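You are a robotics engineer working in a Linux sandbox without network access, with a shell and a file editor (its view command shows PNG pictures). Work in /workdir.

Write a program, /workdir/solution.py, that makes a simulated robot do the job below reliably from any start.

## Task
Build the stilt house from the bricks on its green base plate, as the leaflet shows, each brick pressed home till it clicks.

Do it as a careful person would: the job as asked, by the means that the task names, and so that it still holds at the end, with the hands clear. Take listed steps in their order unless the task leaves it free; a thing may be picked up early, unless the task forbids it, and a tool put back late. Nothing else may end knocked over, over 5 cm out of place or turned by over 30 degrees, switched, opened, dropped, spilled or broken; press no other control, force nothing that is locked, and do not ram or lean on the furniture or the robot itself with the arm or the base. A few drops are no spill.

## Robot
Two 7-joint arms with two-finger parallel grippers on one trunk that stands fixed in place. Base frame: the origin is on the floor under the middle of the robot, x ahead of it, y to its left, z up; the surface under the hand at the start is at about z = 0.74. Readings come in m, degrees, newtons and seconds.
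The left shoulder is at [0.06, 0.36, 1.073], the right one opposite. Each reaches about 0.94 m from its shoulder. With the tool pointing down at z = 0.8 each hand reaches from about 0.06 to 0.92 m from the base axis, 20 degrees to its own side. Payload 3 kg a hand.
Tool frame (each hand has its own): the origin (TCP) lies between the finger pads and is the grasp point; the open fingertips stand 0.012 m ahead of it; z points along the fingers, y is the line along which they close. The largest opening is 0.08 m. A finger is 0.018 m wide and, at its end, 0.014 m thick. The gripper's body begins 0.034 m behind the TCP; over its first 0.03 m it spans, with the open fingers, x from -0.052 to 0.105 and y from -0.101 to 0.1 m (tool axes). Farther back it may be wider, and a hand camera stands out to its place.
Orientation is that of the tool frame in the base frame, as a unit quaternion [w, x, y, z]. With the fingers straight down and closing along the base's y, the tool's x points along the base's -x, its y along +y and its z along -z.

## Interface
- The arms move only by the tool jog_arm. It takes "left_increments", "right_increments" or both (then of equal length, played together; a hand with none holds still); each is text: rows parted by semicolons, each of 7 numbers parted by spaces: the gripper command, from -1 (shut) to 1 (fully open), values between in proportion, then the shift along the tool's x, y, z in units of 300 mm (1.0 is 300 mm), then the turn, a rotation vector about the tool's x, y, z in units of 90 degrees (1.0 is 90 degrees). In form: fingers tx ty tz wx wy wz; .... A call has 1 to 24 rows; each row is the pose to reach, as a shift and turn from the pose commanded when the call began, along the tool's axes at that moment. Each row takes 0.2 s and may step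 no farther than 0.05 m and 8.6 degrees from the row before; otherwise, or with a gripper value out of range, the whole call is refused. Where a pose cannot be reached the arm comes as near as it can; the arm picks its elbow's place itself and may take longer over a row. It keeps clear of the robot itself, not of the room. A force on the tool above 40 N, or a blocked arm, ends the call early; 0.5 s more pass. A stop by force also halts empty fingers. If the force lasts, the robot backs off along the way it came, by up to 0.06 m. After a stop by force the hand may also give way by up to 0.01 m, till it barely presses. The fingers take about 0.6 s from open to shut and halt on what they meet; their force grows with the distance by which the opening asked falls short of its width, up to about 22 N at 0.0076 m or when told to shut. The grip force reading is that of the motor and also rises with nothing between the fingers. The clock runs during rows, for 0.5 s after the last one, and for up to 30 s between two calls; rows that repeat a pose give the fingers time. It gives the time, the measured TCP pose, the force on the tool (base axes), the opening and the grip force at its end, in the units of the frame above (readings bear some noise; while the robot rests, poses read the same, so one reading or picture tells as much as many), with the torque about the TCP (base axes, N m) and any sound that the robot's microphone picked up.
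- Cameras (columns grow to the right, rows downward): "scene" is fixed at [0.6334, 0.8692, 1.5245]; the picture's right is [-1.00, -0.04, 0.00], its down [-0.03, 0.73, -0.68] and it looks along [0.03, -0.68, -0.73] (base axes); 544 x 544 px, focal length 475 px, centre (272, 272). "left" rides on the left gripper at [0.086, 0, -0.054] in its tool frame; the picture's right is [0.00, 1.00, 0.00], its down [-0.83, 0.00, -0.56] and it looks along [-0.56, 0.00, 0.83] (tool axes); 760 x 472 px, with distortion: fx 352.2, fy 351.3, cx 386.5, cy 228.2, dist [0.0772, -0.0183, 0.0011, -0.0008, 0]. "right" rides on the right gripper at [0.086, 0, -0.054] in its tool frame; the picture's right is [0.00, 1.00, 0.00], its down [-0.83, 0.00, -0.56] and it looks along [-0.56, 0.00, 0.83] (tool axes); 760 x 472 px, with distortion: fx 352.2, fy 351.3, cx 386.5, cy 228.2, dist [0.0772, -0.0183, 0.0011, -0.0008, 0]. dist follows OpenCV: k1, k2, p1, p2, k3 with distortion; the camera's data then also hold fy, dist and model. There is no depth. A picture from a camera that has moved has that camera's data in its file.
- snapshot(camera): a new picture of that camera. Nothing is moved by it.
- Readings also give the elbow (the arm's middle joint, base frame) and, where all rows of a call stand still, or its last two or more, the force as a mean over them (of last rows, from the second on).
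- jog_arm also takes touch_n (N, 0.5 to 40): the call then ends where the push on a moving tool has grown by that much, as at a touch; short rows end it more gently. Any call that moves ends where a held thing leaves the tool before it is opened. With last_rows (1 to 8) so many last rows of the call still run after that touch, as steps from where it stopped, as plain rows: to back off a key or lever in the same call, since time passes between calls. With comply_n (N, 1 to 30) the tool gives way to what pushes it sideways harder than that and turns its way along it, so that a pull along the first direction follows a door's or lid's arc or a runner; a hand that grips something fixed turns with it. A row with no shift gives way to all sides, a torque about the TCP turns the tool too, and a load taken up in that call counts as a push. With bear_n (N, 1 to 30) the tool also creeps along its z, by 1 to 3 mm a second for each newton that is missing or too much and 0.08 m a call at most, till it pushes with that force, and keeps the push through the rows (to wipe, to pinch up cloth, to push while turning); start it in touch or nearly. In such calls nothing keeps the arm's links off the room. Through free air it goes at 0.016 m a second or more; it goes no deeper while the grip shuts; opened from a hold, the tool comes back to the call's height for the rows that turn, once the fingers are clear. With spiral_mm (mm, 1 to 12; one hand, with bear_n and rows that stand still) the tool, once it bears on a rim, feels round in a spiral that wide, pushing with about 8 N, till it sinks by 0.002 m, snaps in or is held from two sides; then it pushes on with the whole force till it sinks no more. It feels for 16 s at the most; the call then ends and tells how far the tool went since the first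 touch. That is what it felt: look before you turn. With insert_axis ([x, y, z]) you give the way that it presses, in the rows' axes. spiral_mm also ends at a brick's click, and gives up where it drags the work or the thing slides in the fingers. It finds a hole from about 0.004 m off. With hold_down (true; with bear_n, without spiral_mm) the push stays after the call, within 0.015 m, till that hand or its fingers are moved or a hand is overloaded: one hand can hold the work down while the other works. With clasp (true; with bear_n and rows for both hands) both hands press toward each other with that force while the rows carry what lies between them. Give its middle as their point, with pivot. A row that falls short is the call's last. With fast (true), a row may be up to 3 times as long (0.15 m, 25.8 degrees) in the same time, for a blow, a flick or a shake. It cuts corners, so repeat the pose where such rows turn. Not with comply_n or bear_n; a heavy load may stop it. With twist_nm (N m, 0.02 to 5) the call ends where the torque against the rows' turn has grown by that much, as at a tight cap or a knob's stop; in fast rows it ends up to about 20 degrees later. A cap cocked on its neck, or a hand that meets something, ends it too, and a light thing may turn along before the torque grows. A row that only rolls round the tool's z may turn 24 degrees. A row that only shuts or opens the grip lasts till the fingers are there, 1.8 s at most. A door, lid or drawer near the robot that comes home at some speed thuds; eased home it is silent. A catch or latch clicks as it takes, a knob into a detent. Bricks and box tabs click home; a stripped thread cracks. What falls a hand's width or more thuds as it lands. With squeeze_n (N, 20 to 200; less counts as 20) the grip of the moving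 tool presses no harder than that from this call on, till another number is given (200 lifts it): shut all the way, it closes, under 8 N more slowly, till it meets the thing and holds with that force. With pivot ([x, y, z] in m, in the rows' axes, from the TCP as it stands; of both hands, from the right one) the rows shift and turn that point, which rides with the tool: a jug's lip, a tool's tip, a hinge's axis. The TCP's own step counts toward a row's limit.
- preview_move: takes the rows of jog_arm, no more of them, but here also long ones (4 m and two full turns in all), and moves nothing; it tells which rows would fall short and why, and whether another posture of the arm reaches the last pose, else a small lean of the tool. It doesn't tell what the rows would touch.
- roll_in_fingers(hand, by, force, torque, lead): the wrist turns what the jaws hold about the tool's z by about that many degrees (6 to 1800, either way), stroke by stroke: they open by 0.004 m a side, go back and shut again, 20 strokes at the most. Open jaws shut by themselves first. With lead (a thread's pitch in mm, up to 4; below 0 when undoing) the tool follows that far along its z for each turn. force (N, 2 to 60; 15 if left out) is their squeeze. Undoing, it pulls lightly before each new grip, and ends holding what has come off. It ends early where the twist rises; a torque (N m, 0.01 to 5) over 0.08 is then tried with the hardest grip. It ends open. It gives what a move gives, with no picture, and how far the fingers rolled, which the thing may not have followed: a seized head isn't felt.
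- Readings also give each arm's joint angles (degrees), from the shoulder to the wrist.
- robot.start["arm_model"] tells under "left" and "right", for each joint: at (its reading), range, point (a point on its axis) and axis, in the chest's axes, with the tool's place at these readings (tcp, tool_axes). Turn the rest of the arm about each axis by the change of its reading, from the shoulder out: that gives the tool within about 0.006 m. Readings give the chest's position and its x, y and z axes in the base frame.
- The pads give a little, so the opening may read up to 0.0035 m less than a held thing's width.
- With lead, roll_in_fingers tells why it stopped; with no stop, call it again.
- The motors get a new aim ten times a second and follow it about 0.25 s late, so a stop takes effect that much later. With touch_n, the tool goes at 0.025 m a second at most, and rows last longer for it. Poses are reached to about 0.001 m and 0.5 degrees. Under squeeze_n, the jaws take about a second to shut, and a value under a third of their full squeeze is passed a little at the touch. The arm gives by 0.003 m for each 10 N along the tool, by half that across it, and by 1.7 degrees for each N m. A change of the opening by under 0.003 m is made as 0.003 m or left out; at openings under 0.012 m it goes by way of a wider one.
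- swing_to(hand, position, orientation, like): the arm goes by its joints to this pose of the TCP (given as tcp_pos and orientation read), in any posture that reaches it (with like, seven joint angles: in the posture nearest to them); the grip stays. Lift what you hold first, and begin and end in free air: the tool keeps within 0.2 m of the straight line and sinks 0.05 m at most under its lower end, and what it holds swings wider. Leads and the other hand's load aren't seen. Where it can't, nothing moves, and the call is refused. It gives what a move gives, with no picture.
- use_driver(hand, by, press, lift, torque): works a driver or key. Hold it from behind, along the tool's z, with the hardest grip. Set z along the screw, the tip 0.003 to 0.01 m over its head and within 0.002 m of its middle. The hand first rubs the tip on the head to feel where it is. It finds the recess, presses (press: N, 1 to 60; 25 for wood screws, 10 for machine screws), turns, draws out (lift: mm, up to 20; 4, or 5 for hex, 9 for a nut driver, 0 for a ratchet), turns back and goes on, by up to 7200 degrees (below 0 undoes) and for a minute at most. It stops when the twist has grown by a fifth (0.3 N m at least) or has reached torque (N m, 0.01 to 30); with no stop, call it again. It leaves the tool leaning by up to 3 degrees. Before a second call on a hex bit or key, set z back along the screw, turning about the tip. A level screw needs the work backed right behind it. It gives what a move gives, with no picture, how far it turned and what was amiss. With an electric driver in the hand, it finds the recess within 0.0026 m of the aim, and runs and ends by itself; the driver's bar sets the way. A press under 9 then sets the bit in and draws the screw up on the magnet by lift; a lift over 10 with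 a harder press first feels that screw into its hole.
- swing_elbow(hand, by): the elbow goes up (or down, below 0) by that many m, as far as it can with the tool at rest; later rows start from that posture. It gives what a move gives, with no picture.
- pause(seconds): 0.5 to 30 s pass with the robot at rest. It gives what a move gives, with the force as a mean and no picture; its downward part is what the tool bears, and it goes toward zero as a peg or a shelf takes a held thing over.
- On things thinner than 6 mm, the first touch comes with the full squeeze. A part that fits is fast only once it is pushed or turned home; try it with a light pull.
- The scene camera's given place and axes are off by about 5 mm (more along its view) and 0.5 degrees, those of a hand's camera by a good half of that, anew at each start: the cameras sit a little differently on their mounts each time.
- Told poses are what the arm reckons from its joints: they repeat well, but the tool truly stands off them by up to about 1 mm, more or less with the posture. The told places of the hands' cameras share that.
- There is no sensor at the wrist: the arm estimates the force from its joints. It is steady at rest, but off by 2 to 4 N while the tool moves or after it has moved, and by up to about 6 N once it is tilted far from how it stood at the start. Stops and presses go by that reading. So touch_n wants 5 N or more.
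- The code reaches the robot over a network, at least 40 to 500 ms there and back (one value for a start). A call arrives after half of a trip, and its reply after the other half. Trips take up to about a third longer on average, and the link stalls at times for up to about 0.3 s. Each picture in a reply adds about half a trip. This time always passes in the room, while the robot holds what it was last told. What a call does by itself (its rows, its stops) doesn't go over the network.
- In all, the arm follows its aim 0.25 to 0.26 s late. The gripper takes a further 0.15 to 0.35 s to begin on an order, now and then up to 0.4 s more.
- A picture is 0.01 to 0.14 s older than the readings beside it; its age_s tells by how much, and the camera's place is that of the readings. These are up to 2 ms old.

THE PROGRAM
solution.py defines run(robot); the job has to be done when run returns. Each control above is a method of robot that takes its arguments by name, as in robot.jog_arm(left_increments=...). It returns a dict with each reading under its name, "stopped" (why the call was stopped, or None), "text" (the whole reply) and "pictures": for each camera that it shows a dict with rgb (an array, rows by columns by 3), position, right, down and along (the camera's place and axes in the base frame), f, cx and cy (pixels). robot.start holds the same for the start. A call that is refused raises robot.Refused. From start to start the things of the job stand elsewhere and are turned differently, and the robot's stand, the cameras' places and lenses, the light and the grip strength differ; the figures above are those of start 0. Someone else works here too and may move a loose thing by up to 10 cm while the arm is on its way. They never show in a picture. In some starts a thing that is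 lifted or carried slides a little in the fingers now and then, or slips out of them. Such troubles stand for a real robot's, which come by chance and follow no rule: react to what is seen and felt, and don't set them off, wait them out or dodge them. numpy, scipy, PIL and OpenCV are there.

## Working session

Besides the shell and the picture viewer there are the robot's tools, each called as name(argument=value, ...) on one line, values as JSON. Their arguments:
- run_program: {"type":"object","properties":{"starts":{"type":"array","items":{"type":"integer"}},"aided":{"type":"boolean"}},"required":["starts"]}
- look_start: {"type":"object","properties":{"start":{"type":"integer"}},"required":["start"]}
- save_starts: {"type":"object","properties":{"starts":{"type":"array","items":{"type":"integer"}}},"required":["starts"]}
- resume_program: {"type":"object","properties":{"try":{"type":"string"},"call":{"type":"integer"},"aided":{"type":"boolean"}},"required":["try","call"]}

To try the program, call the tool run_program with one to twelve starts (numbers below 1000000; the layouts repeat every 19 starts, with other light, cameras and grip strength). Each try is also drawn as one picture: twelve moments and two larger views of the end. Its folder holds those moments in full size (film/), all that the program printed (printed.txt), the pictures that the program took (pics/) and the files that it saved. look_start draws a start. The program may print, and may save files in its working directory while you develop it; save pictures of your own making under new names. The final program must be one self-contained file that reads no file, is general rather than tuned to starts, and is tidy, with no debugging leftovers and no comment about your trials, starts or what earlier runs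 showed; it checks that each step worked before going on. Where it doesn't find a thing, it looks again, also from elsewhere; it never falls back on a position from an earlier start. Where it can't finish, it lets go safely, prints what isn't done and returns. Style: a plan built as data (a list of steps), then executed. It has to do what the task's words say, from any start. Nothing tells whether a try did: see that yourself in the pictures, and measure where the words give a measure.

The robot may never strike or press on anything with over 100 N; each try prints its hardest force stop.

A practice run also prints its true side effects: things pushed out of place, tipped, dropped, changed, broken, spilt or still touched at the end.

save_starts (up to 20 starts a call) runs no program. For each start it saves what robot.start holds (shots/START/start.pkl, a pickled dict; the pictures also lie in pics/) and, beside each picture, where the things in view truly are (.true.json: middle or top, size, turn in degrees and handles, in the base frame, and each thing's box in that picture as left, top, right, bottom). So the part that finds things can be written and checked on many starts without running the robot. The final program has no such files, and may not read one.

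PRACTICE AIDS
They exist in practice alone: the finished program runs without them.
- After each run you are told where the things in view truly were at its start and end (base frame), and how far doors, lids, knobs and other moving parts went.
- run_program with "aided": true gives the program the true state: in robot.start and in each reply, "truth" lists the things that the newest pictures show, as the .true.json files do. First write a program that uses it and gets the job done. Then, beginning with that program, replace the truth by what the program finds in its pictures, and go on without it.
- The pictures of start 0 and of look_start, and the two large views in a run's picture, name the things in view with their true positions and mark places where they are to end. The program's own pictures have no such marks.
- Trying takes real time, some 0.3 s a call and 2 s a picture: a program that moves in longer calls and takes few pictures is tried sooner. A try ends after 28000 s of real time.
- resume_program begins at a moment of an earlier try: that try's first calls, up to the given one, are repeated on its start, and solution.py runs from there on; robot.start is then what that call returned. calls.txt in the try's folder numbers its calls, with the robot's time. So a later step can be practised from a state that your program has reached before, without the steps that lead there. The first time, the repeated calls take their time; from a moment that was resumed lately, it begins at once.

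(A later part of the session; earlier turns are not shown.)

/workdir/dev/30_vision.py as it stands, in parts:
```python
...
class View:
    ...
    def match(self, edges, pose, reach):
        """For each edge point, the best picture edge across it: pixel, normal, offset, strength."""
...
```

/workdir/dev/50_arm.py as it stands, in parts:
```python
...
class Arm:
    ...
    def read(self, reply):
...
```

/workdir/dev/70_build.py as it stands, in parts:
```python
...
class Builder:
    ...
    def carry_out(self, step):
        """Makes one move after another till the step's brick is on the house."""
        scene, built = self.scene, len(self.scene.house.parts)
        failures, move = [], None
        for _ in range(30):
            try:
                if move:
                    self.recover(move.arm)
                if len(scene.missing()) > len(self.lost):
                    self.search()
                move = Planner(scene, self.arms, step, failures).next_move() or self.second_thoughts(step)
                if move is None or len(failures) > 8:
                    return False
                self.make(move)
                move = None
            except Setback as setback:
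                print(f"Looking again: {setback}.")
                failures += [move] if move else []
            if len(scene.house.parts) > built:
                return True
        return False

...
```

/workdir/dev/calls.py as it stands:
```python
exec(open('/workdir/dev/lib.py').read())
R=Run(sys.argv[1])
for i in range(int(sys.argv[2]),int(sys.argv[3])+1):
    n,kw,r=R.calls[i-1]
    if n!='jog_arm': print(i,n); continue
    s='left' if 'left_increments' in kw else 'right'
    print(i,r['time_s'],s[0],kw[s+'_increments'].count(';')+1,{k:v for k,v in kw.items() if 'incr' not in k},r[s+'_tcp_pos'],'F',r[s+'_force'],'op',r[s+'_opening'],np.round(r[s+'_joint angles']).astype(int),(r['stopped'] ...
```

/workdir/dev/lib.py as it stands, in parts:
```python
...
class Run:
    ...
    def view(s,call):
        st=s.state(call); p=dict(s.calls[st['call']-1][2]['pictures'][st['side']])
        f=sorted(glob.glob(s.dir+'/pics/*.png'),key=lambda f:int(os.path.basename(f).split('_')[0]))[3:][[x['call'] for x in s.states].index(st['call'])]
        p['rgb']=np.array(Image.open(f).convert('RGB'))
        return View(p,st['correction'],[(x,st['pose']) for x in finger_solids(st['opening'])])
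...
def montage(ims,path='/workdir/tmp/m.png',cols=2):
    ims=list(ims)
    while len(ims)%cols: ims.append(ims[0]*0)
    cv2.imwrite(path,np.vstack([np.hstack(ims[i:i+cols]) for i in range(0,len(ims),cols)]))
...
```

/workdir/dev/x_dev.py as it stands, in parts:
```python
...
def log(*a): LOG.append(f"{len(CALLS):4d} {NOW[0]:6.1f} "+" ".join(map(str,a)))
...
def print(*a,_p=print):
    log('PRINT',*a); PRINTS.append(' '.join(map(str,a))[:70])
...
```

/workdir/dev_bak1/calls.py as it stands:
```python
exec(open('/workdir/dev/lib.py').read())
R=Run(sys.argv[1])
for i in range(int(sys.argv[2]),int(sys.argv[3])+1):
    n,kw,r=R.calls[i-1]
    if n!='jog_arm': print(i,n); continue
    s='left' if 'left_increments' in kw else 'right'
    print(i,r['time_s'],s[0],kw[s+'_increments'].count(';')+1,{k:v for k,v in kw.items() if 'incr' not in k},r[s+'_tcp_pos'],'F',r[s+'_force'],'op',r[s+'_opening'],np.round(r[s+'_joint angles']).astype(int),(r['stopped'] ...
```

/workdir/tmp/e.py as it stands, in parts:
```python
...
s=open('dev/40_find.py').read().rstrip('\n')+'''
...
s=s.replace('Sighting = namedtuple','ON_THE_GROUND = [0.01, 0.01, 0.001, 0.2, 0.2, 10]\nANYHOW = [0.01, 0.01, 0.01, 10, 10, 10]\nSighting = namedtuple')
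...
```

run_program(starts=[10,11,13,14,15,17], aided=true)

```text
start 10: the program ran to its end; ended at 543 s after 219 calls; force stops 0; side effects: stilt house on the floor; picture: runs/013_start10/film.png
truly, at the start (base frame, m): green base plate middle [0.772, -0.038, 0.755], turned -99.0 degrees; brown round brick middle [0.65, -0.365, 0.761], turned 77.0 degrees; brown round brick middle [0.849, 0.312, 0.761], turned -103.0 degrees; brown round brick middle [0.78, 0.319, 0.761], turned -101.0 degrees; brown round brick middle [0.719, -0.331, 0.761], turned -99.0 degrees; orange two-by-six brick middle [0.881, 0.14, 0.761], turned 81.0 degrees; orange two-by-six brick middle [0.668, -0.266, 0.761], turned -102.0 degrees; yellow two-by-six brick middle [0.901, 0.264, 0.761], turned -99.0 degrees; yellow two-by-six brick middle [0.591, -0.32, 0.761], turned 81.0 degrees; red two-by-two sloped brick middle [0.737, -0.267, 0.761], turned 76.0 degrees; red two-by-two sloped brick middle [0.684, -0.174, 0.761], turned -101.0 degrees; white two-by-six brick middle [0.825, 0.212, 0.761], turned -99.0 degrees; white two-by-six brick middle [0.694, 0.223, 0.761], turned -101.0 degrees; red two-by-three sloped brick middle [0.764, 0.251, 0.761], turned -99.0 degrees; red two-by-three sloped brick middle [0.751, 0.166, 0.761], turned 82.0 degrees; red two-by-three sloped brick middle [0.711, 0.324, 0.761], turned -97.0 degrees
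truly, at the end (base frame, m): green base plate middle [0.715, -0.002, 0.755], turned -90.0 degrees; brown round brick middle [0.748, -0.034, 0.767], turned 90.0 degrees; brown round brick middle [0.683, 0.03, 0.768], turned -90.0 degrees; brown round brick middle [0.747, 0.03, 0.767], turned -90.0 degrees; orange two-by-six brick middle [0.881, 0.14, 0.761], turned 81.0 degrees; orange two-by-six brick middle [0.668, -0.266, 0.761], turned -102.0 degrees; yellow two-by-six brick middle [0.901, 0.264, 0.761], turned -99.0 degrees; yellow two-by-six brick middle [0.591, -0.32, 0.761], turned 81.0 degrees; red two-by-two sloped brick middle [0.737, -0.267, 0.761], turned 76.0 degrees; red two-by-two sloped brick middle [0.684, -0.174, 0.761], turned -101.0 degrees; white two-by-six brick middle [0.825, 0.212, 0.761], turned -99.0 degrees; white two-by-six brick middle [0.694, 0.223, 0.761], turned -101.0 degrees; red two-by-three sloped brick middle [0.764, 0.251, 0.761], turned -99.0 degrees; red two-by-three sloped brick middle [0.751, 0.166, 0.761], turned 82.0 degrees; red two-by-three sloped brick middle [0.711, 0.324, 0.761], turned -97.0 degrees; red two-by-three sloped brick middle [0.749, -0.193, 0.761], turned -97.0 degrees
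 219  542.9 END cpu 162 built 3 15 ['Not done: brown two-by-six brick at (0, 0) in storey 5.']

start 11: the program ran to its end; ended at 1067 s after 490 calls; force stops 0; side effects: none; picture: runs/013_start11/film.png
truly, at the start (base frame, m): green base plate middle [0.758, 0.091, 0.766], turned -90.0 degrees; brown round brick middle [0.689, -0.251, 0.772], turned 86.0 degrees; brown round brick middle [0.779, 0.449, 0.772], turned -94.0 degrees; brown round brick middle [0.71, 0.445, 0.772], turned -92.0 degrees; brown round brick middle [0.752, -0.206, 0.772], turned -90.0 degrees; orange two-by-six brick middle [0.838, 0.284, 0.772], turned 90.0 degrees; orange two-by-six brick middle [0.692, -0.15, 0.772], turned -93.0 degrees; yellow two-by-six brick middle [0.838, 0.41, 0.772], turned -90.0 degrees; yellow two-by-six brick middle [0.624, -0.215, 0.772], turned 90.0 degrees; red two-by-two sloped brick middle [0.76, -0.14, 0.772], turned 85.0 degrees; red two-by-two sloped brick middle [0.693, -0.057, 0.772], turned -92.0 degrees; white two-by-six brick middle [0.771, 0.346, 0.772], turned -90.0 degrees; white two-by-six brick middle [0.64, 0.337, 0.772], turned -92.0 degrees; red two-by-three sloped brick middle [0.705, 0.376, 0.772], turned -90.0 degrees; red two-by-three sloped brick middle [0.705, 0.29, 0.772], turned 91.0 degrees; red two-by-three sloped brick middle [0.641, 0.439, 0.772], turned -88.0 degrees
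truly, at the end (base frame, m): green base plate middle [0.753, 0.114, 0.766], turned -89.0 degrees; brown round brick middle [0.721, 0.146, 0.778], turned 91.0 degrees; brown round brick middle [0.785, 0.082, 0.778], turned -89.0 degrees; brown round brick middle [0.721, 0.082, 0.778], turned -179.0 degrees; orange two-by-six brick middle [0.785, 0.114, 0.798], turned 91.0 degrees; orange two-by-six brick middle [0.721, 0.114, 0.798], turned -89.0 degrees; yellow two-by-six brick middle [0.752, 0.146, 0.817], turned -179.0 degrees; yellow two-by-six brick middle [0.753, 0.082, 0.817], turned -179.0 degrees; red two-by-two sloped brick middle [0.752, 0.146, 0.836], turned 91.0 degrees; red two-by-two sloped brick middle [0.752, 0.118, 0.812], turned 178.0 degrees; white two-by-six brick middle [0.771, 0.346, 0.772], turned -90.0 degrees; white two-by-six brick middle [0.64, 0.337, 0.772], turned -92.0 degrees; red two-by-three sloped brick middle [0.704, 0.377, 0.772], turned -90.0 degrees; red two-by-three sloped brick middle [0.705, 0.29, 0.772], turned 91.0 degrees; red two-by-three sloped brick middle [0.641, 0.439, 0.772], turned -88.0 degrees; red two-by-three sloped brick middle [0.761, -0.065, 0.772], turned -88.0 degrees
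 490 1066.8 END cpu 302 built 9 16 ['Not done: brown two-by-six brick at (0, 0) in storey 5.']

start 13: the program ran to its end; ended at 764 s after 251 calls; force stops 1, the hardest at 45 N; side effects: none; picture: runs/013_start13/film.png
truly, at the start (base frame, m): green base plate middle [0.715, 0.211, 0.751], turned -82.0 degrees; brown round brick middle [0.694, -0.138, 0.757], turned 94.0 degrees; brown round brick middle [0.685, 0.568, 0.757], turned -86.0 degrees; brown round brick middle [0.618, 0.554, 0.757], turned -84.0 degrees; brown round brick middle [0.75, -0.084, 0.757], turned -82.0 degrees; orange two-by-six brick middle [0.766, 0.413, 0.757], turned 98.0 degrees; orange two-by-six brick middle [0.683, -0.037, 0.757], turned -85.0 degrees; yellow two-by-six brick middle [0.75, 0.538, 0.757], turned -82.0 degrees; yellow two-by-six brick middle [0.625, -0.111, 0.757], turned 98.0 degrees; red two-by-two sloped brick middle [0.749, -0.018, 0.757], turned 93.0 degrees; red two-by-two sloped brick middle [0.671, 0.056, 0.757], turned -84.0 degrees; white two-by-six brick middle [0.692, 0.465, 0.757], turned -82.0 degrees; white two-by-six brick middle [0.564, 0.438, 0.757], turned -84.0 degrees; red two-by-three sloped brick middle [0.622, 0.485, 0.757], turned -82.0 degrees; red two-by-three sloped brick middle [0.634, 0.4, 0.757], turned 99.0 degrees; red two-by-three sloped brick middle [0.55, 0.539, 0.757], turned -80.0 degrees
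truly, at the end (base frame, m): green base plate middle [0.732, 0.141, 0.764], turned -113.0 degrees; brown round brick middle [0.694, -0.138, 0.757], turned 94.0 degrees; brown round brick middle [0.774, 0.16, 0.772], turned -113.0 degrees; brown round brick middle [0.614, 0.091, 0.761], turned 158.0 degrees; brown round brick middle [0.75, -0.084, 0.757], turned -82.0 degrees; orange two-by-six brick middle [0.766, 0.413, 0.757], turned 98.0 degrees; orange two-by-six brick middle [0.683, -0.037, 0.757], turned -85.0 degrees; yellow two-by-six brick middle [0.75, 0.538, 0.757], turned -82.0 degrees; yellow two-by-six brick middle [0.625, -0.111, 0.757], turned 98.0 degrees; red two-by-two sloped brick middle [0.749, -0.018, 0.757], turned 93.0 degrees; red two-by-two sloped brick middle [0.675, 0.052, 0.757], turned -85.0 degrees; white two-by-six brick middle [0.692, 0.465, 0.757], turned -82.0 degrees; white two-by-six brick middle [0.564, 0.438, 0.757], turned -84.0 degrees; red two-by-three sloped brick middle [0.622, 0.485, 0.757], turned -82.0 degrees; red two-by-three sloped brick middle [0.634, 0.4, 0.757], turned 99.0 degrees; red two-by-three sloped brick middle [0.55, 0.539, 0.757], turned -80.0 degrees
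 251  763.6 END cpu 340 built 1 27 ['Not done: brown two-by-six brick at (0, 0) in storey 5.']

start 14: the program ran to its end; ended at 1410 s after 589 calls; force stops 1, the hardest at 49 N; side effects: none; picture: runs/013_start14/film.png
truly, at the start (base frame, m): green base plate middle [0.732, 0.181, 0.746], turned -85.0 degrees; brown round brick middle [0.697, -0.167, 0.753], turned 92.0 degrees; brown round brick middle [0.717, 0.538, 0.753], turned -88.0 degrees; brown round brick middle [0.649, 0.528, 0.753], turned -86.0 degrees; brown round brick middle [0.755, -0.116, 0.753], turned -84.0 degrees; orange two-by-six brick middle [0.792, 0.38, 0.753], turned 96.0 degrees; orange two-by-six brick middle [0.69, -0.066, 0.753], turned -87.0 degrees; yellow two-by-six brick middle [0.78, 0.506, 0.753], turned -85.0 degrees; yellow two-by-six brick middle [0.629, -0.138, 0.753], turned 95.0 degrees; red two-by-two sloped brick middle [0.757, -0.049, 0.753], turned 90.0 degrees; red two-by-two sloped brick middle [0.682, 0.027, 0.753], turned -86.0 degrees; white two-by-six brick middle [0.719, 0.436, 0.753], turned -84.0 degrees; white two-by-six brick middle [0.59, 0.413, 0.753], turned -87.0 degrees; red two-by-three sloped brick middle [0.651, 0.458, 0.753], turned -84.0 degrees; red two-by-three sloped brick middle [0.659, 0.373, 0.753], turned 97.0 degrees; red two-by-three sloped brick middle [0.581, 0.515, 0.753], turned -83.0 degrees
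truly, at the end (base frame, m): green base plate middle [0.667, 0.071, 0.746], turned -84.0 degrees; brown round brick middle [0.632, 0.099, 0.759], turned 96.0 degrees; brown round brick middle [0.639, 0.035, 0.759], turned -84.0 degrees; brown round brick middle [0.696, 0.106, 0.759], turned -84.0 degrees; brown round brick middle [0.703, 0.042, 0.759], turned -84.0 degrees; orange two-by-six brick middle [0.699, 0.074, 0.778], turned 96.0 degrees; orange two-by-six brick middle [0.636, 0.067, 0.778], turned 96.0 degrees; yellow two-by-six brick middle [0.664, 0.102, 0.798], turned -174.0 degrees; yellow two-by-six brick middle [0.66, -0.075, 0.753], turned -177.0 degrees; red two-by-two sloped brick middle [0.833, 0.014, 0.753], turned 91.0 degrees; red two-by-two sloped brick middle [0.831, 0.059, 0.753], turned 6.0 degrees; white two-by-six brick middle [0.662, 0.435, 0.753], turned -84.0 degrees; white two-by-six brick middle [0.59, 0.413, 0.753], turned -87.0 degrees; red two-by-three sloped brick middle [0.588, 0.327, 0.753], turned -85.0 degrees; red two-by-three sloped brick middle [0.656, 0.333, 0.753], turned 95.0 degrees; red two-by-three sloped brick middle [0.581, 0.515, 0.753], turned -83.0 degrees
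 589 1409.8 END cpu 341 built 7 17 ['Not done: brown two-by-six brick at (0, 0) in storey 5.']

start 15: the program ran to its end; ended at 1641 s after 888 calls; force stops 0; side effects: none; picture: runs/013_start15/film.png
truly, at the start (base frame, m): green base plate middle [0.757, 0.137, 0.756], turned -89.0 degrees; brown round brick middle [0.698, -0.208, 0.763], turned 88.0 degrees; brown round brick middle [0.767, 0.495, 0.763], turned -92.0 degrees; brown round brick middle [0.699, 0.489, 0.763], turned -90.0 degrees; brown round brick middle [0.759, -0.161, 0.763], turned -88.0 degrees; orange two-by-six brick middle [0.831, 0.332, 0.763], turned 92.0 degrees; orange two-by-six brick middle [0.698, -0.107, 0.763], turned -91.0 degrees; yellow two-by-six brick middle [0.828, 0.457, 0.763], turned -89.0 degrees; yellow two-by-six brick middle [0.632, -0.174, 0.763], turned 91.0 degrees; red two-by-two sloped brick middle [0.765, -0.095, 0.763], turned 86.0 degrees; red two-by-two sloped brick middle [0.696, -0.013, 0.763], turned -90.0 degrees; white two-by-six brick middle [0.762, 0.392, 0.763], turned -88.0 degrees; white two-by-six brick middle [0.632, 0.379, 0.763], turned -91.0 degrees; red two-by-three sloped brick middle [0.696, 0.419, 0.763], turned -88.0 degrees; red two-by-three sloped brick middle [0.698, 0.334, 0.763], turned 93.0 degrees; red two-by-three sloped brick middle [0.63, 0.481, 0.763], turned -87.0 degrees
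truly, at the end (base frame, m): green base plate middle [0.79, 0.108, 0.756], turned -98.0 degrees; brown round brick middle [0.754, 0.081, 0.769], turned 82.0 degrees; brown round brick middle [0.827, 0.135, 0.769], turned -98.0 degrees; brown round brick middle [0.763, 0.144, 0.769], turned -98.0 degrees; orange two-by-six brick middle [0.822, 0.103, 0.788], turned 82.0 degrees; orange two-by-six brick middle [0.759, 0.113, 0.788], turned -98.0 degrees; yellow two-by-six brick middle [0.795, 0.14, 0.807], turned 172.0 degrees; yellow two-by-six brick middle [0.786, 0.076, 0.807], turned 172.0 degrees; red two-by-two sloped brick middle [0.786, 0.076, 0.827], turned -98.0 degrees; red two-by-two sloped brick middle [0.795, 0.14, 0.827], turned 82.0 degrees; white two-by-six brick middle [0.822, 0.103, 0.827], turned -98.0 degrees; white two-by-six brick middle [0.759, 0.113, 0.827], turned -98.0 degrees; red two-by-three sloped brick middle [0.748, 0.227, 0.763], turned 91.0 degrees; red two-by-three sloped brick middle [0.823, 0.11, 0.848], turned 82.0 degrees; red two-by-three sloped brick middle [0.626, 0.183, 0.763], turned 2.0 degrees; red two-by-three sloped brick middle [0.773, -0.059, 0.763], turned -132.0 degrees
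 888 1641.4 END cpu 335 built 12 20 ['Not done: brown two-by-six brick at (0, 0) in storey 5.']

start 17: the program ran to its end; ended at 910 s after 484 calls; force stops 0; side effects: none; picture: runs/013_start17/film.png
truly, at the start (base frame, m): green base plate middle [0.737, 0.277, 0.762], turned -77.0 degrees; brown round brick middle [0.748, -0.072, 0.768], turned 100.0 degrees; brown round brick middle [0.676, 0.63, 0.768], turned -80.0 degrees; brown round brick middle [0.61, 0.61, 0.768], turned -79.0 degrees; brown round brick middle [0.799, -0.014, 0.768], turned -77.0 degrees; orange two-by-six brick middle [0.771, 0.483, 0.768], turned 103.0 degrees; orange two-by-six brick middle [0.728, 0.027, 0.768], turned -80.0 degrees; yellow two-by-six brick middle [0.743, 0.606, 0.768], turned -77.0 degrees; yellow two-by-six brick middle [0.677, -0.052, 0.768], turned 103.0 degrees; red two-by-two sloped brick middle [0.792, 0.052, 0.768], turned 98.0 degrees; red two-by-two sloped brick middle [0.708, 0.118, 0.768], turned -79.0 degrees; white two-by-six brick middle [0.692, 0.528, 0.768], turned -77.0 degrees; white two-by-six brick middle [0.567, 0.49, 0.768], turned -79.0 degrees; red two-by-three sloped brick middle [0.621, 0.542, 0.768], turned -77.0 degrees; red two-by-three sloped brick middle [0.64, 0.458, 0.768], turned 104.0 degrees; red two-by-three sloped brick middle [0.544, 0.589, 0.768], turned -75.0 degrees
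truly, at the end (base frame, m): green base plate middle [0.74, 0.276, 0.762], turned -77.0 degrees; brown round brick middle [0.716, 0.238, 0.775], turned -167.0 degrees; brown round brick middle [0.778, 0.253, 0.775], turned -77.0 degrees; brown round brick middle [0.701, 0.3, 0.775], turned -77.0 degrees; orange two-by-six brick middle [0.709, 0.269, 0.794], turned 103.0 degrees; orange two-by-six brick middle [0.771, 0.284, 0.794], turned -77.0 degrees; yellow two-by-six brick middle [0.732, 0.308, 0.813], turned -167.0 degrees; yellow two-by-six brick middle [0.747, 0.245, 0.813], turned -167.0 degrees; red two-by-two sloped brick middle [0.732, 0.308, 0.832], turned 103.0 degrees; red two-by-two sloped brick middle [0.738, 0.282, 0.81], turned 176.0 degrees; white two-by-six brick middle [0.692, 0.528, 0.768], turned -77.0 degrees; white two-by-six brick middle [0.567, 0.49, 0.768], turned -79.0 degrees; red two-by-three sloped brick middle [0.621, 0.542, 0.768], turned -77.0 degrees; red two-by-three sloped brick middle [0.64, 0.458, 0.768], turned 104.0 degrees; red two-by-three sloped brick middle [0.544, 0.589, 0.768], turned -75.0 degrees; red two-by-three sloped brick middle [0.775, 0.125, 0.768], turned -75.0 degrees
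 484  910.1 END cpu 214 built 9 14 ['Not done: brown two-by-six brick at (0, 0) in storey 5.']
```

```bash
cd /workdir; cat > dev/story.py <<'E'
import sys,re,glob
# compact story of the troubles of a run: story.py RUN [from [to]]
f=glob.glob(f'/workdir/runs/{sys.argv[1]}/log.txt')[0]; a=int(sys.argv[2]) if len(sys.argv)>2 else 0; b=int(sys.argv[3]) if len(sys.argv)>3 else 1e9
def c(s): return re.sub(r'0\.(\d{3})\d*',r'.\1',re.sub(r'([yl]-?\d+)\.\d',r'\1',s)).replace(', ',',').replace("'",'')
last=None
for l in open(f):
    m=re.match(r'\s*(\d+)\s+[\d.]+\s+(.*)',l)
    if not m: print(l.rstrip()); continue
    n,t=int(m[1]),m[2]
    if not a<=n<=b: continue
    o=None
    if t.startswith('MOVE'):
        w=t.split(); o=f"{w[1]} {w[2][0]} {w[3]}"+(' '+c(t[t.index('('):t.index(' wrist')]) if w[1]!='attach' or float(w[6][1:-1])>3 else '')
    elif t.startswith('update'):
        new=t[t.index('new'):]
        if 'new [] gone []' not in new and ('(' in new or 'gone []' not in new): o=c(new).replace('new [] ','').replace(' gone []','')
    elif t.startswith('PRINT') and 'purpose' not in t and 'Not done' not in t: o='!! '+t[6:].replace('Looking again: ','')[:70]
    elif t.startswith(('DROP','END')): o=c(t)[:10]
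    elif t.startswith('TRUE'): o=c(t)
    elif 'limit' in t or 'pop' in t or 'left the tool' in t: o=t[:90]
    if o and o!=last: print(n,o,end=' | ' if len(o)<24 else '\n'); last=o
print()
E
python3 dev/story.py 013_start10; python3 dev/story.py 013_start13;  grep -c . tmp/plan_a.txt; grep FAIL tmp/plan_a.txt
```

```text
34 drag l grb100 (.771,-.037,.748 y-99 l0) -> (.718,-.037,.748 y-99 l0) tilt 15
46 attach r brr4 | 99 drag r grb100 (.720,-.038,.749 y-89 l0) -> (.713,-.001,.749 y-89 l0) tilt 15
109 attach l brr4 | 118 DROP brr4  | 124 TRUE [(brund,[.672,-.763,.014],24.0,90,[-.006,.034])]
170 new [brr4(1.0284,.062,.776 y-102 l114)]
170 relay l brr4 (.849,.313,.748 y-12 l0) -> (.819,.297,.749 y-9 l0) tilt 15
183 attach l brr4 | 219 END cpu 16 | 
34 attach l brr4 | 37 new [brr4(.642,.536,.744 y5 l0)] gone [brr4]
37 !! the brown round brick is not where it was.
42 attach l brr4 | 82 TRUE [(brund,[.751,.184,.766],-83.0,10,[.752,.781])]
82 !! the brown round brick sits badly in the fingers.
86 TRUE [(brund,[.636,.197,.933],-6.0,5,[.919,.946]),(brund,[0.7,.189,.938],-6.0,10,[.924,.953])]
86 gone [res3,res2] | 87 !! the left arm fell short.
91 TRUE [(brund,[.706,.156,.772],-84.0,10,[.758,.786]),(brund,[.662,.102,.938],-10.0,10,[.923,.952])]
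92 ! stopped in row 12 (left hand): the force on the tool passed its limit at 45 N (the readi
92 !! the left arm was stopped: stopped in row 12 (left hand): the force on 
96 TRUE [(brund,[.706,.156,.772],-84.0,10,[.758,.786]),(brund,[.619,.099,.938],-11.0,10,[.924,.952])]
97 !! the left arm fell short.
101 TRUE [(brund,[.706,.156,.772],-84.0,10,[.758,.786]),(brund,[0.58,.105,.939],-11.0,9,[.925,.953])]
103 !! something is under the brown round brick.
107 TRUE [(brund,[.708,.156,.772],-84.0,10,[.758,.786]),(brund,[.535,.115,.938],-12.0,10,[.923,.952])]
109 !! something is under the brown round brick.
113 TRUE [(brund,[.709,.155,.772],-83.0,10,[.758,.786]),(brund,[.533,.127,.938],-11.0,10,[.924,.952])]
115 !! something is under the brown round brick.
119 TRUE [(brund,[0.71,.155,.772],-83.0,11,[.758,.787]),(brund,[.532,.142,.939],-11.0,10,[.924,.953])]
127 TRUE [(brund,[0.71,.155,.772],-83.0,11,[.758,.787])]
127 new [res2(.718,.041,.781 y7 l92)]
130 gone [res2] | 134 new [res2(.751,.043,.738 y-84 l142)]
154 new [res2(.746,.042,.744 y-79 l132)] gone [res2]
158 gone [res2] | 170 attach l brr4 | 174 !! the left arm was stopped: stopped in row 2 (left hand): the force on t
179 TRUE [(brund,[0.71,.155,.772],-83.0,10,[.758,.786])]
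182 new [res2(.727,.043,.768 y10 l86)]
189 new [res2(.754,.044,.736 y-81 l156)] gone [res2]
213 gone [res2] | 225 attach l brr4 | 233 TRUE [(brund,[.768,.157,.772],-115.0,10,[.757,.786])]
233 !! the house is not where it was.
237 new [res2(.674,.051,.744 y-84 l0)]
239 !! something is under the brown round brick.
243 TRUE [(brund,[0.77,.156,.772],-115.0,10,[.757,.786])]
250 TRUE [(brund,[.774,0.16,.772],-113.0,10,[.757,.786]),(brund,[.614,.091,.761],158.0,90,[.744,.779])]
250 new [brr4(.803,.184,.746 y-59 l106),res3(.747,.029,.762 y150 l102)] gone [brr4]
251 END cpu 34 | 
152
129 14s/3 LL[rr br22]L[rr br24]L<re>L[rr or3]LLL[rr re1]L[rr re9]LLLLLLFAIL
```

```bash
cd /workdir && awk '$1>=42 && $1<=82' runs/013_start13/log.txt | grep -v "update\|TRUE\|SETBACK" | sed 's/ tool \[[^]]*\]//; s/  */ /g' | cut -c1-150; python3 dev/calls.py 013_start13 73 84 | cut -c1-110; python3 - <<'E'
exec(open('/workdir/dev/lib.py').read())
R=Run('013_start13'); cs=[s['call'] for s in R.states if 60<s['call']<=86][-4:]; print(cs)
montage([cv2.resize(R.view(c).rgb[...,::-1],None,fx=.7,fy=.7) for c in cs])
E
```

```text
 42 99.2 MOVE attach left brr4 (0.6869,0.5685,0.7443 y95.1 l0.0) -> (0.7436,0.2466,0.7508 y97.8 l0.2) tilt 0 wrist [-148, -118] slack [138, 108]
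 51 124.5 sight brr4 rel [-0.95 -0.69 30.47 -0.09 0.13 0.24] aside 1.22 dH [ 0.42 -0.24 -0.08] dP [-0.96 -0.97 0.84 0. ] [0.9, 0.88, 0.88, 0.99]
 61 134.5 sight brr4 rel [-0.01 0.24 3.02 -0.11 0.3 0.08] aside 0.27 dH [ 0.27 -0.01 0.13] dP [ 0.19 0.49 0.09 -0.17] [0.95, 0.94, 0.95, 0.99]
 66 140.3 press True 6/-0.3 9/-2.3 14*/-3.1 15/-3.1 3/-3.1 drift [ 0.42 -0.17 3.1 0.11 0.12 0. ]
 70 143.8 sight brr4 rel [ 0.03 0.1 -0.23 -0.04 0.06 0.04] aside 0.11 dH [0.05 0.01 0.04] dP [-0.17 0.26 0. 0.01] [0.9, 0.89, 0.9, 0.98]
 70 143.8 MOVE attach left brr4 (0.6432,0.5361,0.7444 y6.9 l0.0) -> (0.7519,0.1840,0.7517 y7.6 l0.1) tilt 0 wrist [-55, -23] slack [188, 86]
 78 160.4 sight brr4 rel [ 0.38 1.24 31.22 0.18 -0.1 2.68] aside 2.0 dH [ 0.74 -0.12 0.19] dP [ 0.23 0.12 -0.1 -0.02] [0.88, 0.89, 0.88, 1.0]
 80 163.2 ! stopped in row 1 (left hand): TOUCH [] [0.7524, 0.1817, 0.7835] [-0.4, 1.2, -0.2] 0.0282
 82 164.3 PRINT Looking again: the brown round brick sits badly in the fingers.
73 snapshot
74 154.1 l 2 {'touch_n': 9} [0.6425, 0.5352, 0.7632] F [1.7, 0.3, -0.9] op 0.0454 [ -11   39   -6  112    8   
75 155.7 l 3 {} [0.6417, 0.535, 0.7637] F [0.8, 1.7, 0.1] op 0.0304 [ -11   39   -6  112    8   29 -107] 
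76 159.3 l 15 {} [0.7522, 0.1838, 0.8016] F [0.8, 1.3, -0.6] op 0.0307 [ 17  49  -3  85   4  46 -70] 
77 pause
78 snapshot
79 161.4 l 1 {} [0.7524, 0.184, 0.8006] F [-0.6, -0.3, -1.1] op 0.0307 [ 16  49  -2  85   3  46 -73] 
80 163.2 l 1 {'touch_n': 9} [0.7524, 0.1817, 0.7835] F [-0.4, 1.2, -0.2] op 0.0282 [ 17  52  -4  84   4  45 -7
81 pause
82 snapshot
83 165.3 l 1 {} [0.7511, 0.183, 0.8123] F [1.2, 0.5, -1.6] op 0.0282 [ 17  48  -4  85   4  47 -73] 
84 168.3 l 12 {} [0.7019, 0.1891, 0.9557] F [2.5, 0.7, -1.2] op 0.0282 [ 31  28 -18  99  10  55   1] 
[73, 78, 82, 86]
```

View /workdir/tmp/m.png

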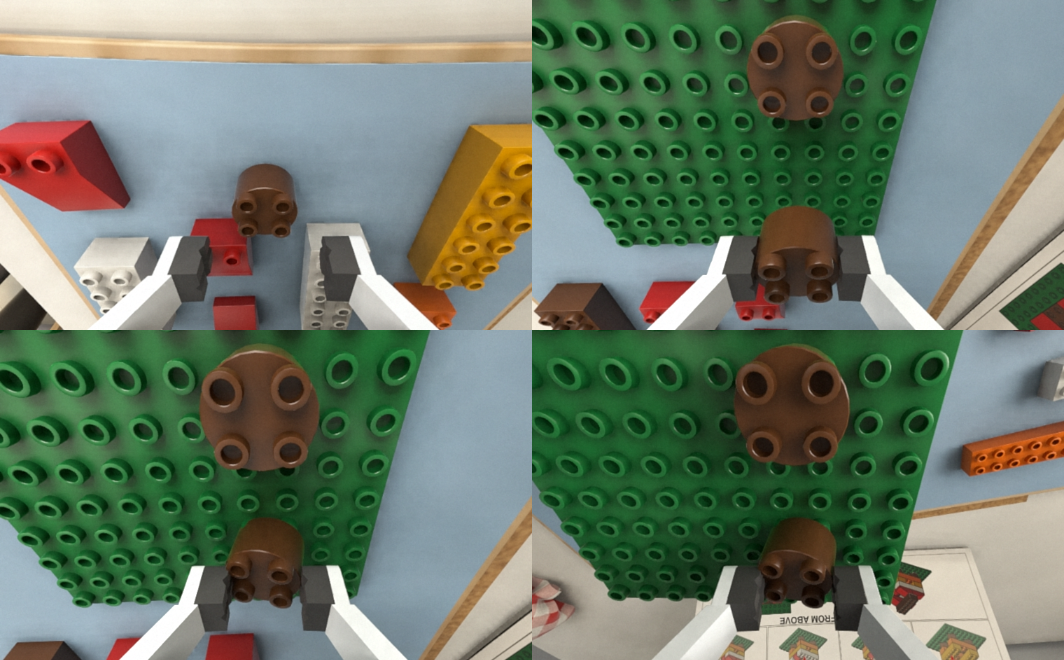

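```bash
cd /workdir && wc -l dev/*.py && cat dev/10_geom.py dev/20_parts.py
```

```text
   92 dev/10_geom.py
  184 dev/20_parts.py
  141 dev/30_vision.py
  179 dev/40_find.py
  194 dev/45_scene.py
  187 dev/50_arm.py
  270 dev/60_plan.py
  362 dev/70_build.py
   28 dev/base0.py
    7 dev/calls.py
   11 dev/held.py
   49 dev/lib.py
    9 dev/presses.py
    6 dev/show.py
   22 dev/story.py
    8 dev/sub.py
   10 dev/x_common.py
   75 dev/x_dev.py
   22 dev/x_drop.py
   53 dev/x_exp1.py
   24 dev/x_exp2.py
 1933 total
"""Builds the stilt house of the leaflet on its green base plate.

The hand cameras find the plate and the bricks by colour and fit their edges
and stud holes.  Each brick is lined up with the house in one picture that
shows both, set on the studs and pressed till it clicks.
"""
import functools
import itertools
import re
from collections import namedtuple

import cv2
import numpy as np
from scipy.ndimage import maximum_filter1d
from scipy.optimize import least_squares
from scipy.spatial import ConvexHull, cKDTree
from scipy.spatial.transform import Rotation


# ---------------------------------------------------------------- poses (4 x 4)

def shift(x=0.0, y=0.0, z=0.0):
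    pose = np.eye(4)
    pose[:3, 3] = x, y, z
    return pose


def turn(x=0.0, y=0.0, z=0.0):
    """A rotation vector, in degrees, as a pose."""
    pose = np.eye(4)
    pose[:3, :3] = cv2.Rodrigues(np.radians([x, y, z]))[0]
    return pose


def from_vector(vector):
    return shift(*vector[:3]) @ turn(*vector[3:])


def to_vector(pose):
    return np.r_[pose[:3, 3], Rotation.from_matrix(pose[:3, :3]).as_rotvec(degrees=True)]


def inverse(pose):
    return np.linalg.inv(pose)


def apply(pose, points):
    return np.asarray(points) @ pose[:3, :3].T + pose[:3, 3]


def wrap(degrees, period=360.0):
    return (degrees + period / 2) % period - period / 2


def bearing(vector):
    return np.degrees(np.arctan2(vector[1], vector[0]))


def heading(degrees):
    return np.array([np.cos(np.radians(degrees)), np.sin(np.radians(degrees))])


def yaw_of(pose):
    return bearing(pose[:2, 0])


def lean_of(pose):
    return np.degrees(np.arccos(np.clip(pose[2, 2], -1, 1)))


def level(x, y, z, yaw):
    return shift(x, y, z) @ turn(z=yaw)


def levelled(pose, z):
    return level(*pose[:2, 3], z, yaw_of(pose))


def gap(a, b):
    """The horizontal distance between two poses."""
    return np.linalg.norm(a[:2, 3] - b[:2, 3])


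def box(xs, ys, zs):
    return np.array(list(itertools.product(xs, ys, zs)), float)


def lattice(xs, ys, zs, spacing):
    """Points that fill a box."""
    return box(*[np.linspace(a, b, int(np.ceil(abs(b - a) / spacing)) + 1) for a, b in (xs, ys, zs)])


# ---------------------------------------------------------------- the kit

PITCH = 0.016
PLAY = 0.0003
BRICK_HEIGHT = 0.0192
PLATE_HEIGHT = 0.0064
LIP_HEIGHT = 0.0069
STUD_HEIGHT = 0.0042
STUD_RADIUS = 0.0047
HOLE_RADIUS = 0.00285


class Solid:
    """A convex body, perhaps with hollow studs on top."""

    def __init__(self, corners, studs=()):
        self.corners = self.extremes = np.asarray(corners, float)
        self.studs = np.reshape(studs, (-1, 3))
        self.hull = ConvexHull(self.corners)
        self.faces = np.unique(self.hull.equations.round(7), axis=0)

    def holds(self, points):
        return (points @ self.faces[:, :3].T + self.faces[:, 3] < 0).all(1)

    def hides(self, eye, points, slack=2e-4):
        """Which of the points it hides from the eye (all in its own frame)."""
        rays = eye - points
        height = points @ self.faces[:, :3].T + self.faces[:, 3] + slack
        climb = rays @ self.faces[:, :3].T
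        cross = -height / np.where(np.abs(climb) < 1e-12, 1e-12, climb)
        enter = np.where(climb < 0, cross, 0).max(1).clip(0)
        leave = np.where(climb >= 0, cross, 1).min(1).clip(None, 1)
        hidden = enter < leave
        if len(self.studs) and eye[2] > self.studs[0, 2]:
            top = self.studs[0, 2]
            low = np.flatnonzero(~hidden & (points[:, 2] < top - slack))
            for z in np.linspace(top - STUD_HEIGHT, top, 3):
                along = ((z - points[low, 2]) / rays[low, 2]).clip(0)
                at = points[low, :2] + rays[low, :2] * along[:, None]
                near = ((at[:, None] - self.studs[:, :2]) ** 2).sum(2).min(1)
                hidden[low] |= near < (STUD_RADIUS + slack) ** 2
        return hidden


class Part(Solid):
    """A kind of brick.  Its origin is the middle of its underside; a slope falls along x."""

    def __init__(self, name, colour, length, width=2, form="block", height=BRICK_HEIGHT):
        self.name, self.colour, self.form, self.height = name, colour, form, height
        self.half = np.array([length, width]) * PITCH / 2 - PLAY
        self.symmetry = 360 if form == "slope" else 90 if length == width else 180
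        x, y = self.half
        columns = (np.arange(length) - (length - 1) / 2) * PITCH
        rows = (np.arange(width) - (width - 1) / 2) * PITCH
        if form == "round":
            angles = np.linspace(0, 2 * np.pi, 40, endpoint=False)
            corners = [(x * np.cos(a), x * np.sin(a), z) for a in angles for z in (0, height)]
        elif form == "slope":
            side = [(-x, 0), (x, 0), (x, LIP_HEIGHT), (PITCH - x, height), (-x, height)]
            corners = [(u, v, z) for u, z in side for v in (-y, y)]
            columns = columns[:1]
        else:
            corners = box((-x, x), (-y, y), (0, height))
        super().__init__(corners, box(columns, rows, [height + STUD_HEIGHT]))
        self.edge_samples = self.sample_edges()
        angles = np.linspace(0, 2 * np.pi, 12 if len(self.studs) > 4 else 24, endpoint=False)
        ring = np.c_[np.cos(angles), np.sin(angles), 0 * angles]
        self.rims = (self.studs[:, None] + HOLE_RADIUS * ring).reshape(-1, 3)
        self.rim_tangents = np.tile(np.cross([0, 0, 1], ring), (len(self.studs), 1))
        outer = np.r_[self.corners, (self.studs[:, None] + STUD_RADIUS * ring[::3]).reshape(-1, 3)]
        self.extremes = outer[ConvexHull(outer).vertices]
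        self.middle = np.array([0, 0, height / 2])
        self.alone = [(self, np.eye(4))]
        inner = lattice((0.002 - x, x - 0.002), (0.002 - y, y - 0.002), (0.002, height - 0.002), 0.008)
        self.bulk = inner[self.holds(inner)]

    def likenesses(self, pose):
        """The poses in which it looks the same."""
        return [pose @ turn(z=yaw) for yaw in range(0, 360, self.symmetry)]

    def nearest_likeness(self, pose, other):
        return max(self.likenesses(pose), key=lambda like: like[:3, 0] @ other[:3, 0])

    def sample_edges(self, spacing=0.002):
        """Points along the edges, each with its tangent and the two faces that meet there."""
        samples = []
        for i, neighbours in enumerate(self.hull.neighbors):
            for j in neighbours[neighbours > i]:
                one, other = self.hull.equations[[i, j], :3]
                if one @ other < 0.9999:
                    a, b = self.corners[np.intersect1d(*self.hull.simplices[[i, j]])]
                    length = np.linalg.norm(b - a)
                    count = max(1, int(length / spacing))
                    samples += [(a + (b - a) * (k + 0.5) / count, (b - a) / length, one, other)
                                for k in range(count)]
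        return np.array(samples).transpose(1, 0, 2)

    def edges(self, eye):
        """The edge points that face the eye: points, tangents and which lie on a hole's rim."""
        points, tangents, one, other = self.edge_samples
        front = [((eye - points) * normal).sum(1) > 0 for normal in (one, other)]
        shown = (front[0] ^ front[1]) | (front[0] & ((one * other).sum(1) < 0.7))
        rims = len(self.rims) if eye[2] - self.rims[0, 2] > 0.15 * np.linalg.norm(eye) else 0
        return (np.r_[points[shown], self.rims[:rims]],
                np.r_[tangents[shown], self.rim_tangents[:rims]],
                np.arange(shown.sum() + rims) >= shown.sum())


class Thing:
    """A loose brick, or the plate with what is built on it."""

    def __init__(self, part, pose):
        self.part, self.pose, self.parts = part, pose, [(part, np.eye(4))]

    @property
    def middle(self):
        return apply(self.pose, self.part.middle)

    @property
    def foot(self):
        return apply(self.pose, self.part.extremes)[:, 2].min()

    @property
    def solids(self):
        return [(part, self.pose @ place) for part, place in self.parts]


def solids_of(things):
    return [solid for thing in things for solid in thing.solids]


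def resting(part, pose):
    """The pose, moved so that the part's middle is over the origin and its lowest point at z = 0."""
    return shift(*-apply(pose, part.middle)[:2], -apply(pose, part.extremes)[:, 2].min()) @ pose


def summit(part, pose):
    """The middle of what stands highest of a part."""
    points = apply(pose, np.r_[part.corners, part.studs])
    return points[points[:, 2] > points[:, 2].max() - 0.002].mean(0)


PLATE = Part("green base plate", "green", 10, 10, height=PLATE_HEIGHT)
STILT = Part("brown round brick", "brown", 2, form="round")
ORANGE = Part("orange two-by-six brick", "orange", 6)
YELLOW = Part("yellow two-by-six brick", "yellow", 6)
WHITE = Part("white two-by-six brick", "white", 6)
RIDGE = Part("brown two-by-six brick", "brown", 6)
SHORT_SLOPE = Part("red two-by-two sloped brick", "red", 2, form="slope")
LONG_SLOPE = Part("red two-by-three sloped brick", "red", 3, form="slope")
BRICKS = [STILT, ORANGE, YELLOW, WHITE, RIDGE, SHORT_SLOPE, LONG_SLOPE]


# ---------------------------------------------------------------- the plan

class Step(namedtuple("Step", "part across back storey yaw")):
    """A brick's place in the house: studs from the plate's middle, storey and turn."""

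    @property
    def seat(self):
        return level(self.across * PITCH, self.back * PITCH,
                     PLATE_HEIGHT + self.storey * BRICK_HEIGHT, self.yaw)

    def __str__(self):
        return f"{self.part.name} at ({self.across}, {self.back}) in storey {self.storey}"


PLAN = [
    Step(STILT, -2, 2, 0, 0), Step(STILT, 2, 2, 0, 0),
    Step(STILT, -2, -2, 0, 0), Step(STILT, 2, -2, 0, 0),
    Step(ORANGE, 0, 2, 1, 0), Step(ORANGE, 0, -2, 1, 0),
    Step(YELLOW, -2, 0, 2, 90), Step(YELLOW, 2, 0, 2, 90),
    Step(SHORT_SLOPE, -2, 0, 3, 180), Step(SHORT_SLOPE, 2, 0, 3, 0),
    Step(WHITE, 0, 2, 3, 0), Step(WHITE, 0, -2, 3, 0),
    Step(LONG_SLOPE, -1.5, 2, 4, 180), Step(LONG_SLOPE, 1.5, 2, 4, 0),
    Step(LONG_SLOPE, -1.5, -2, 4, 180), Step(LONG_SLOPE, 1.5, -2, 4, 0),
    Step(RIDGE, 0, 0, 5, 90),
]


class Setback(Exception):
    """Something didn't go as planned; the robot has to look and plan again."""
```

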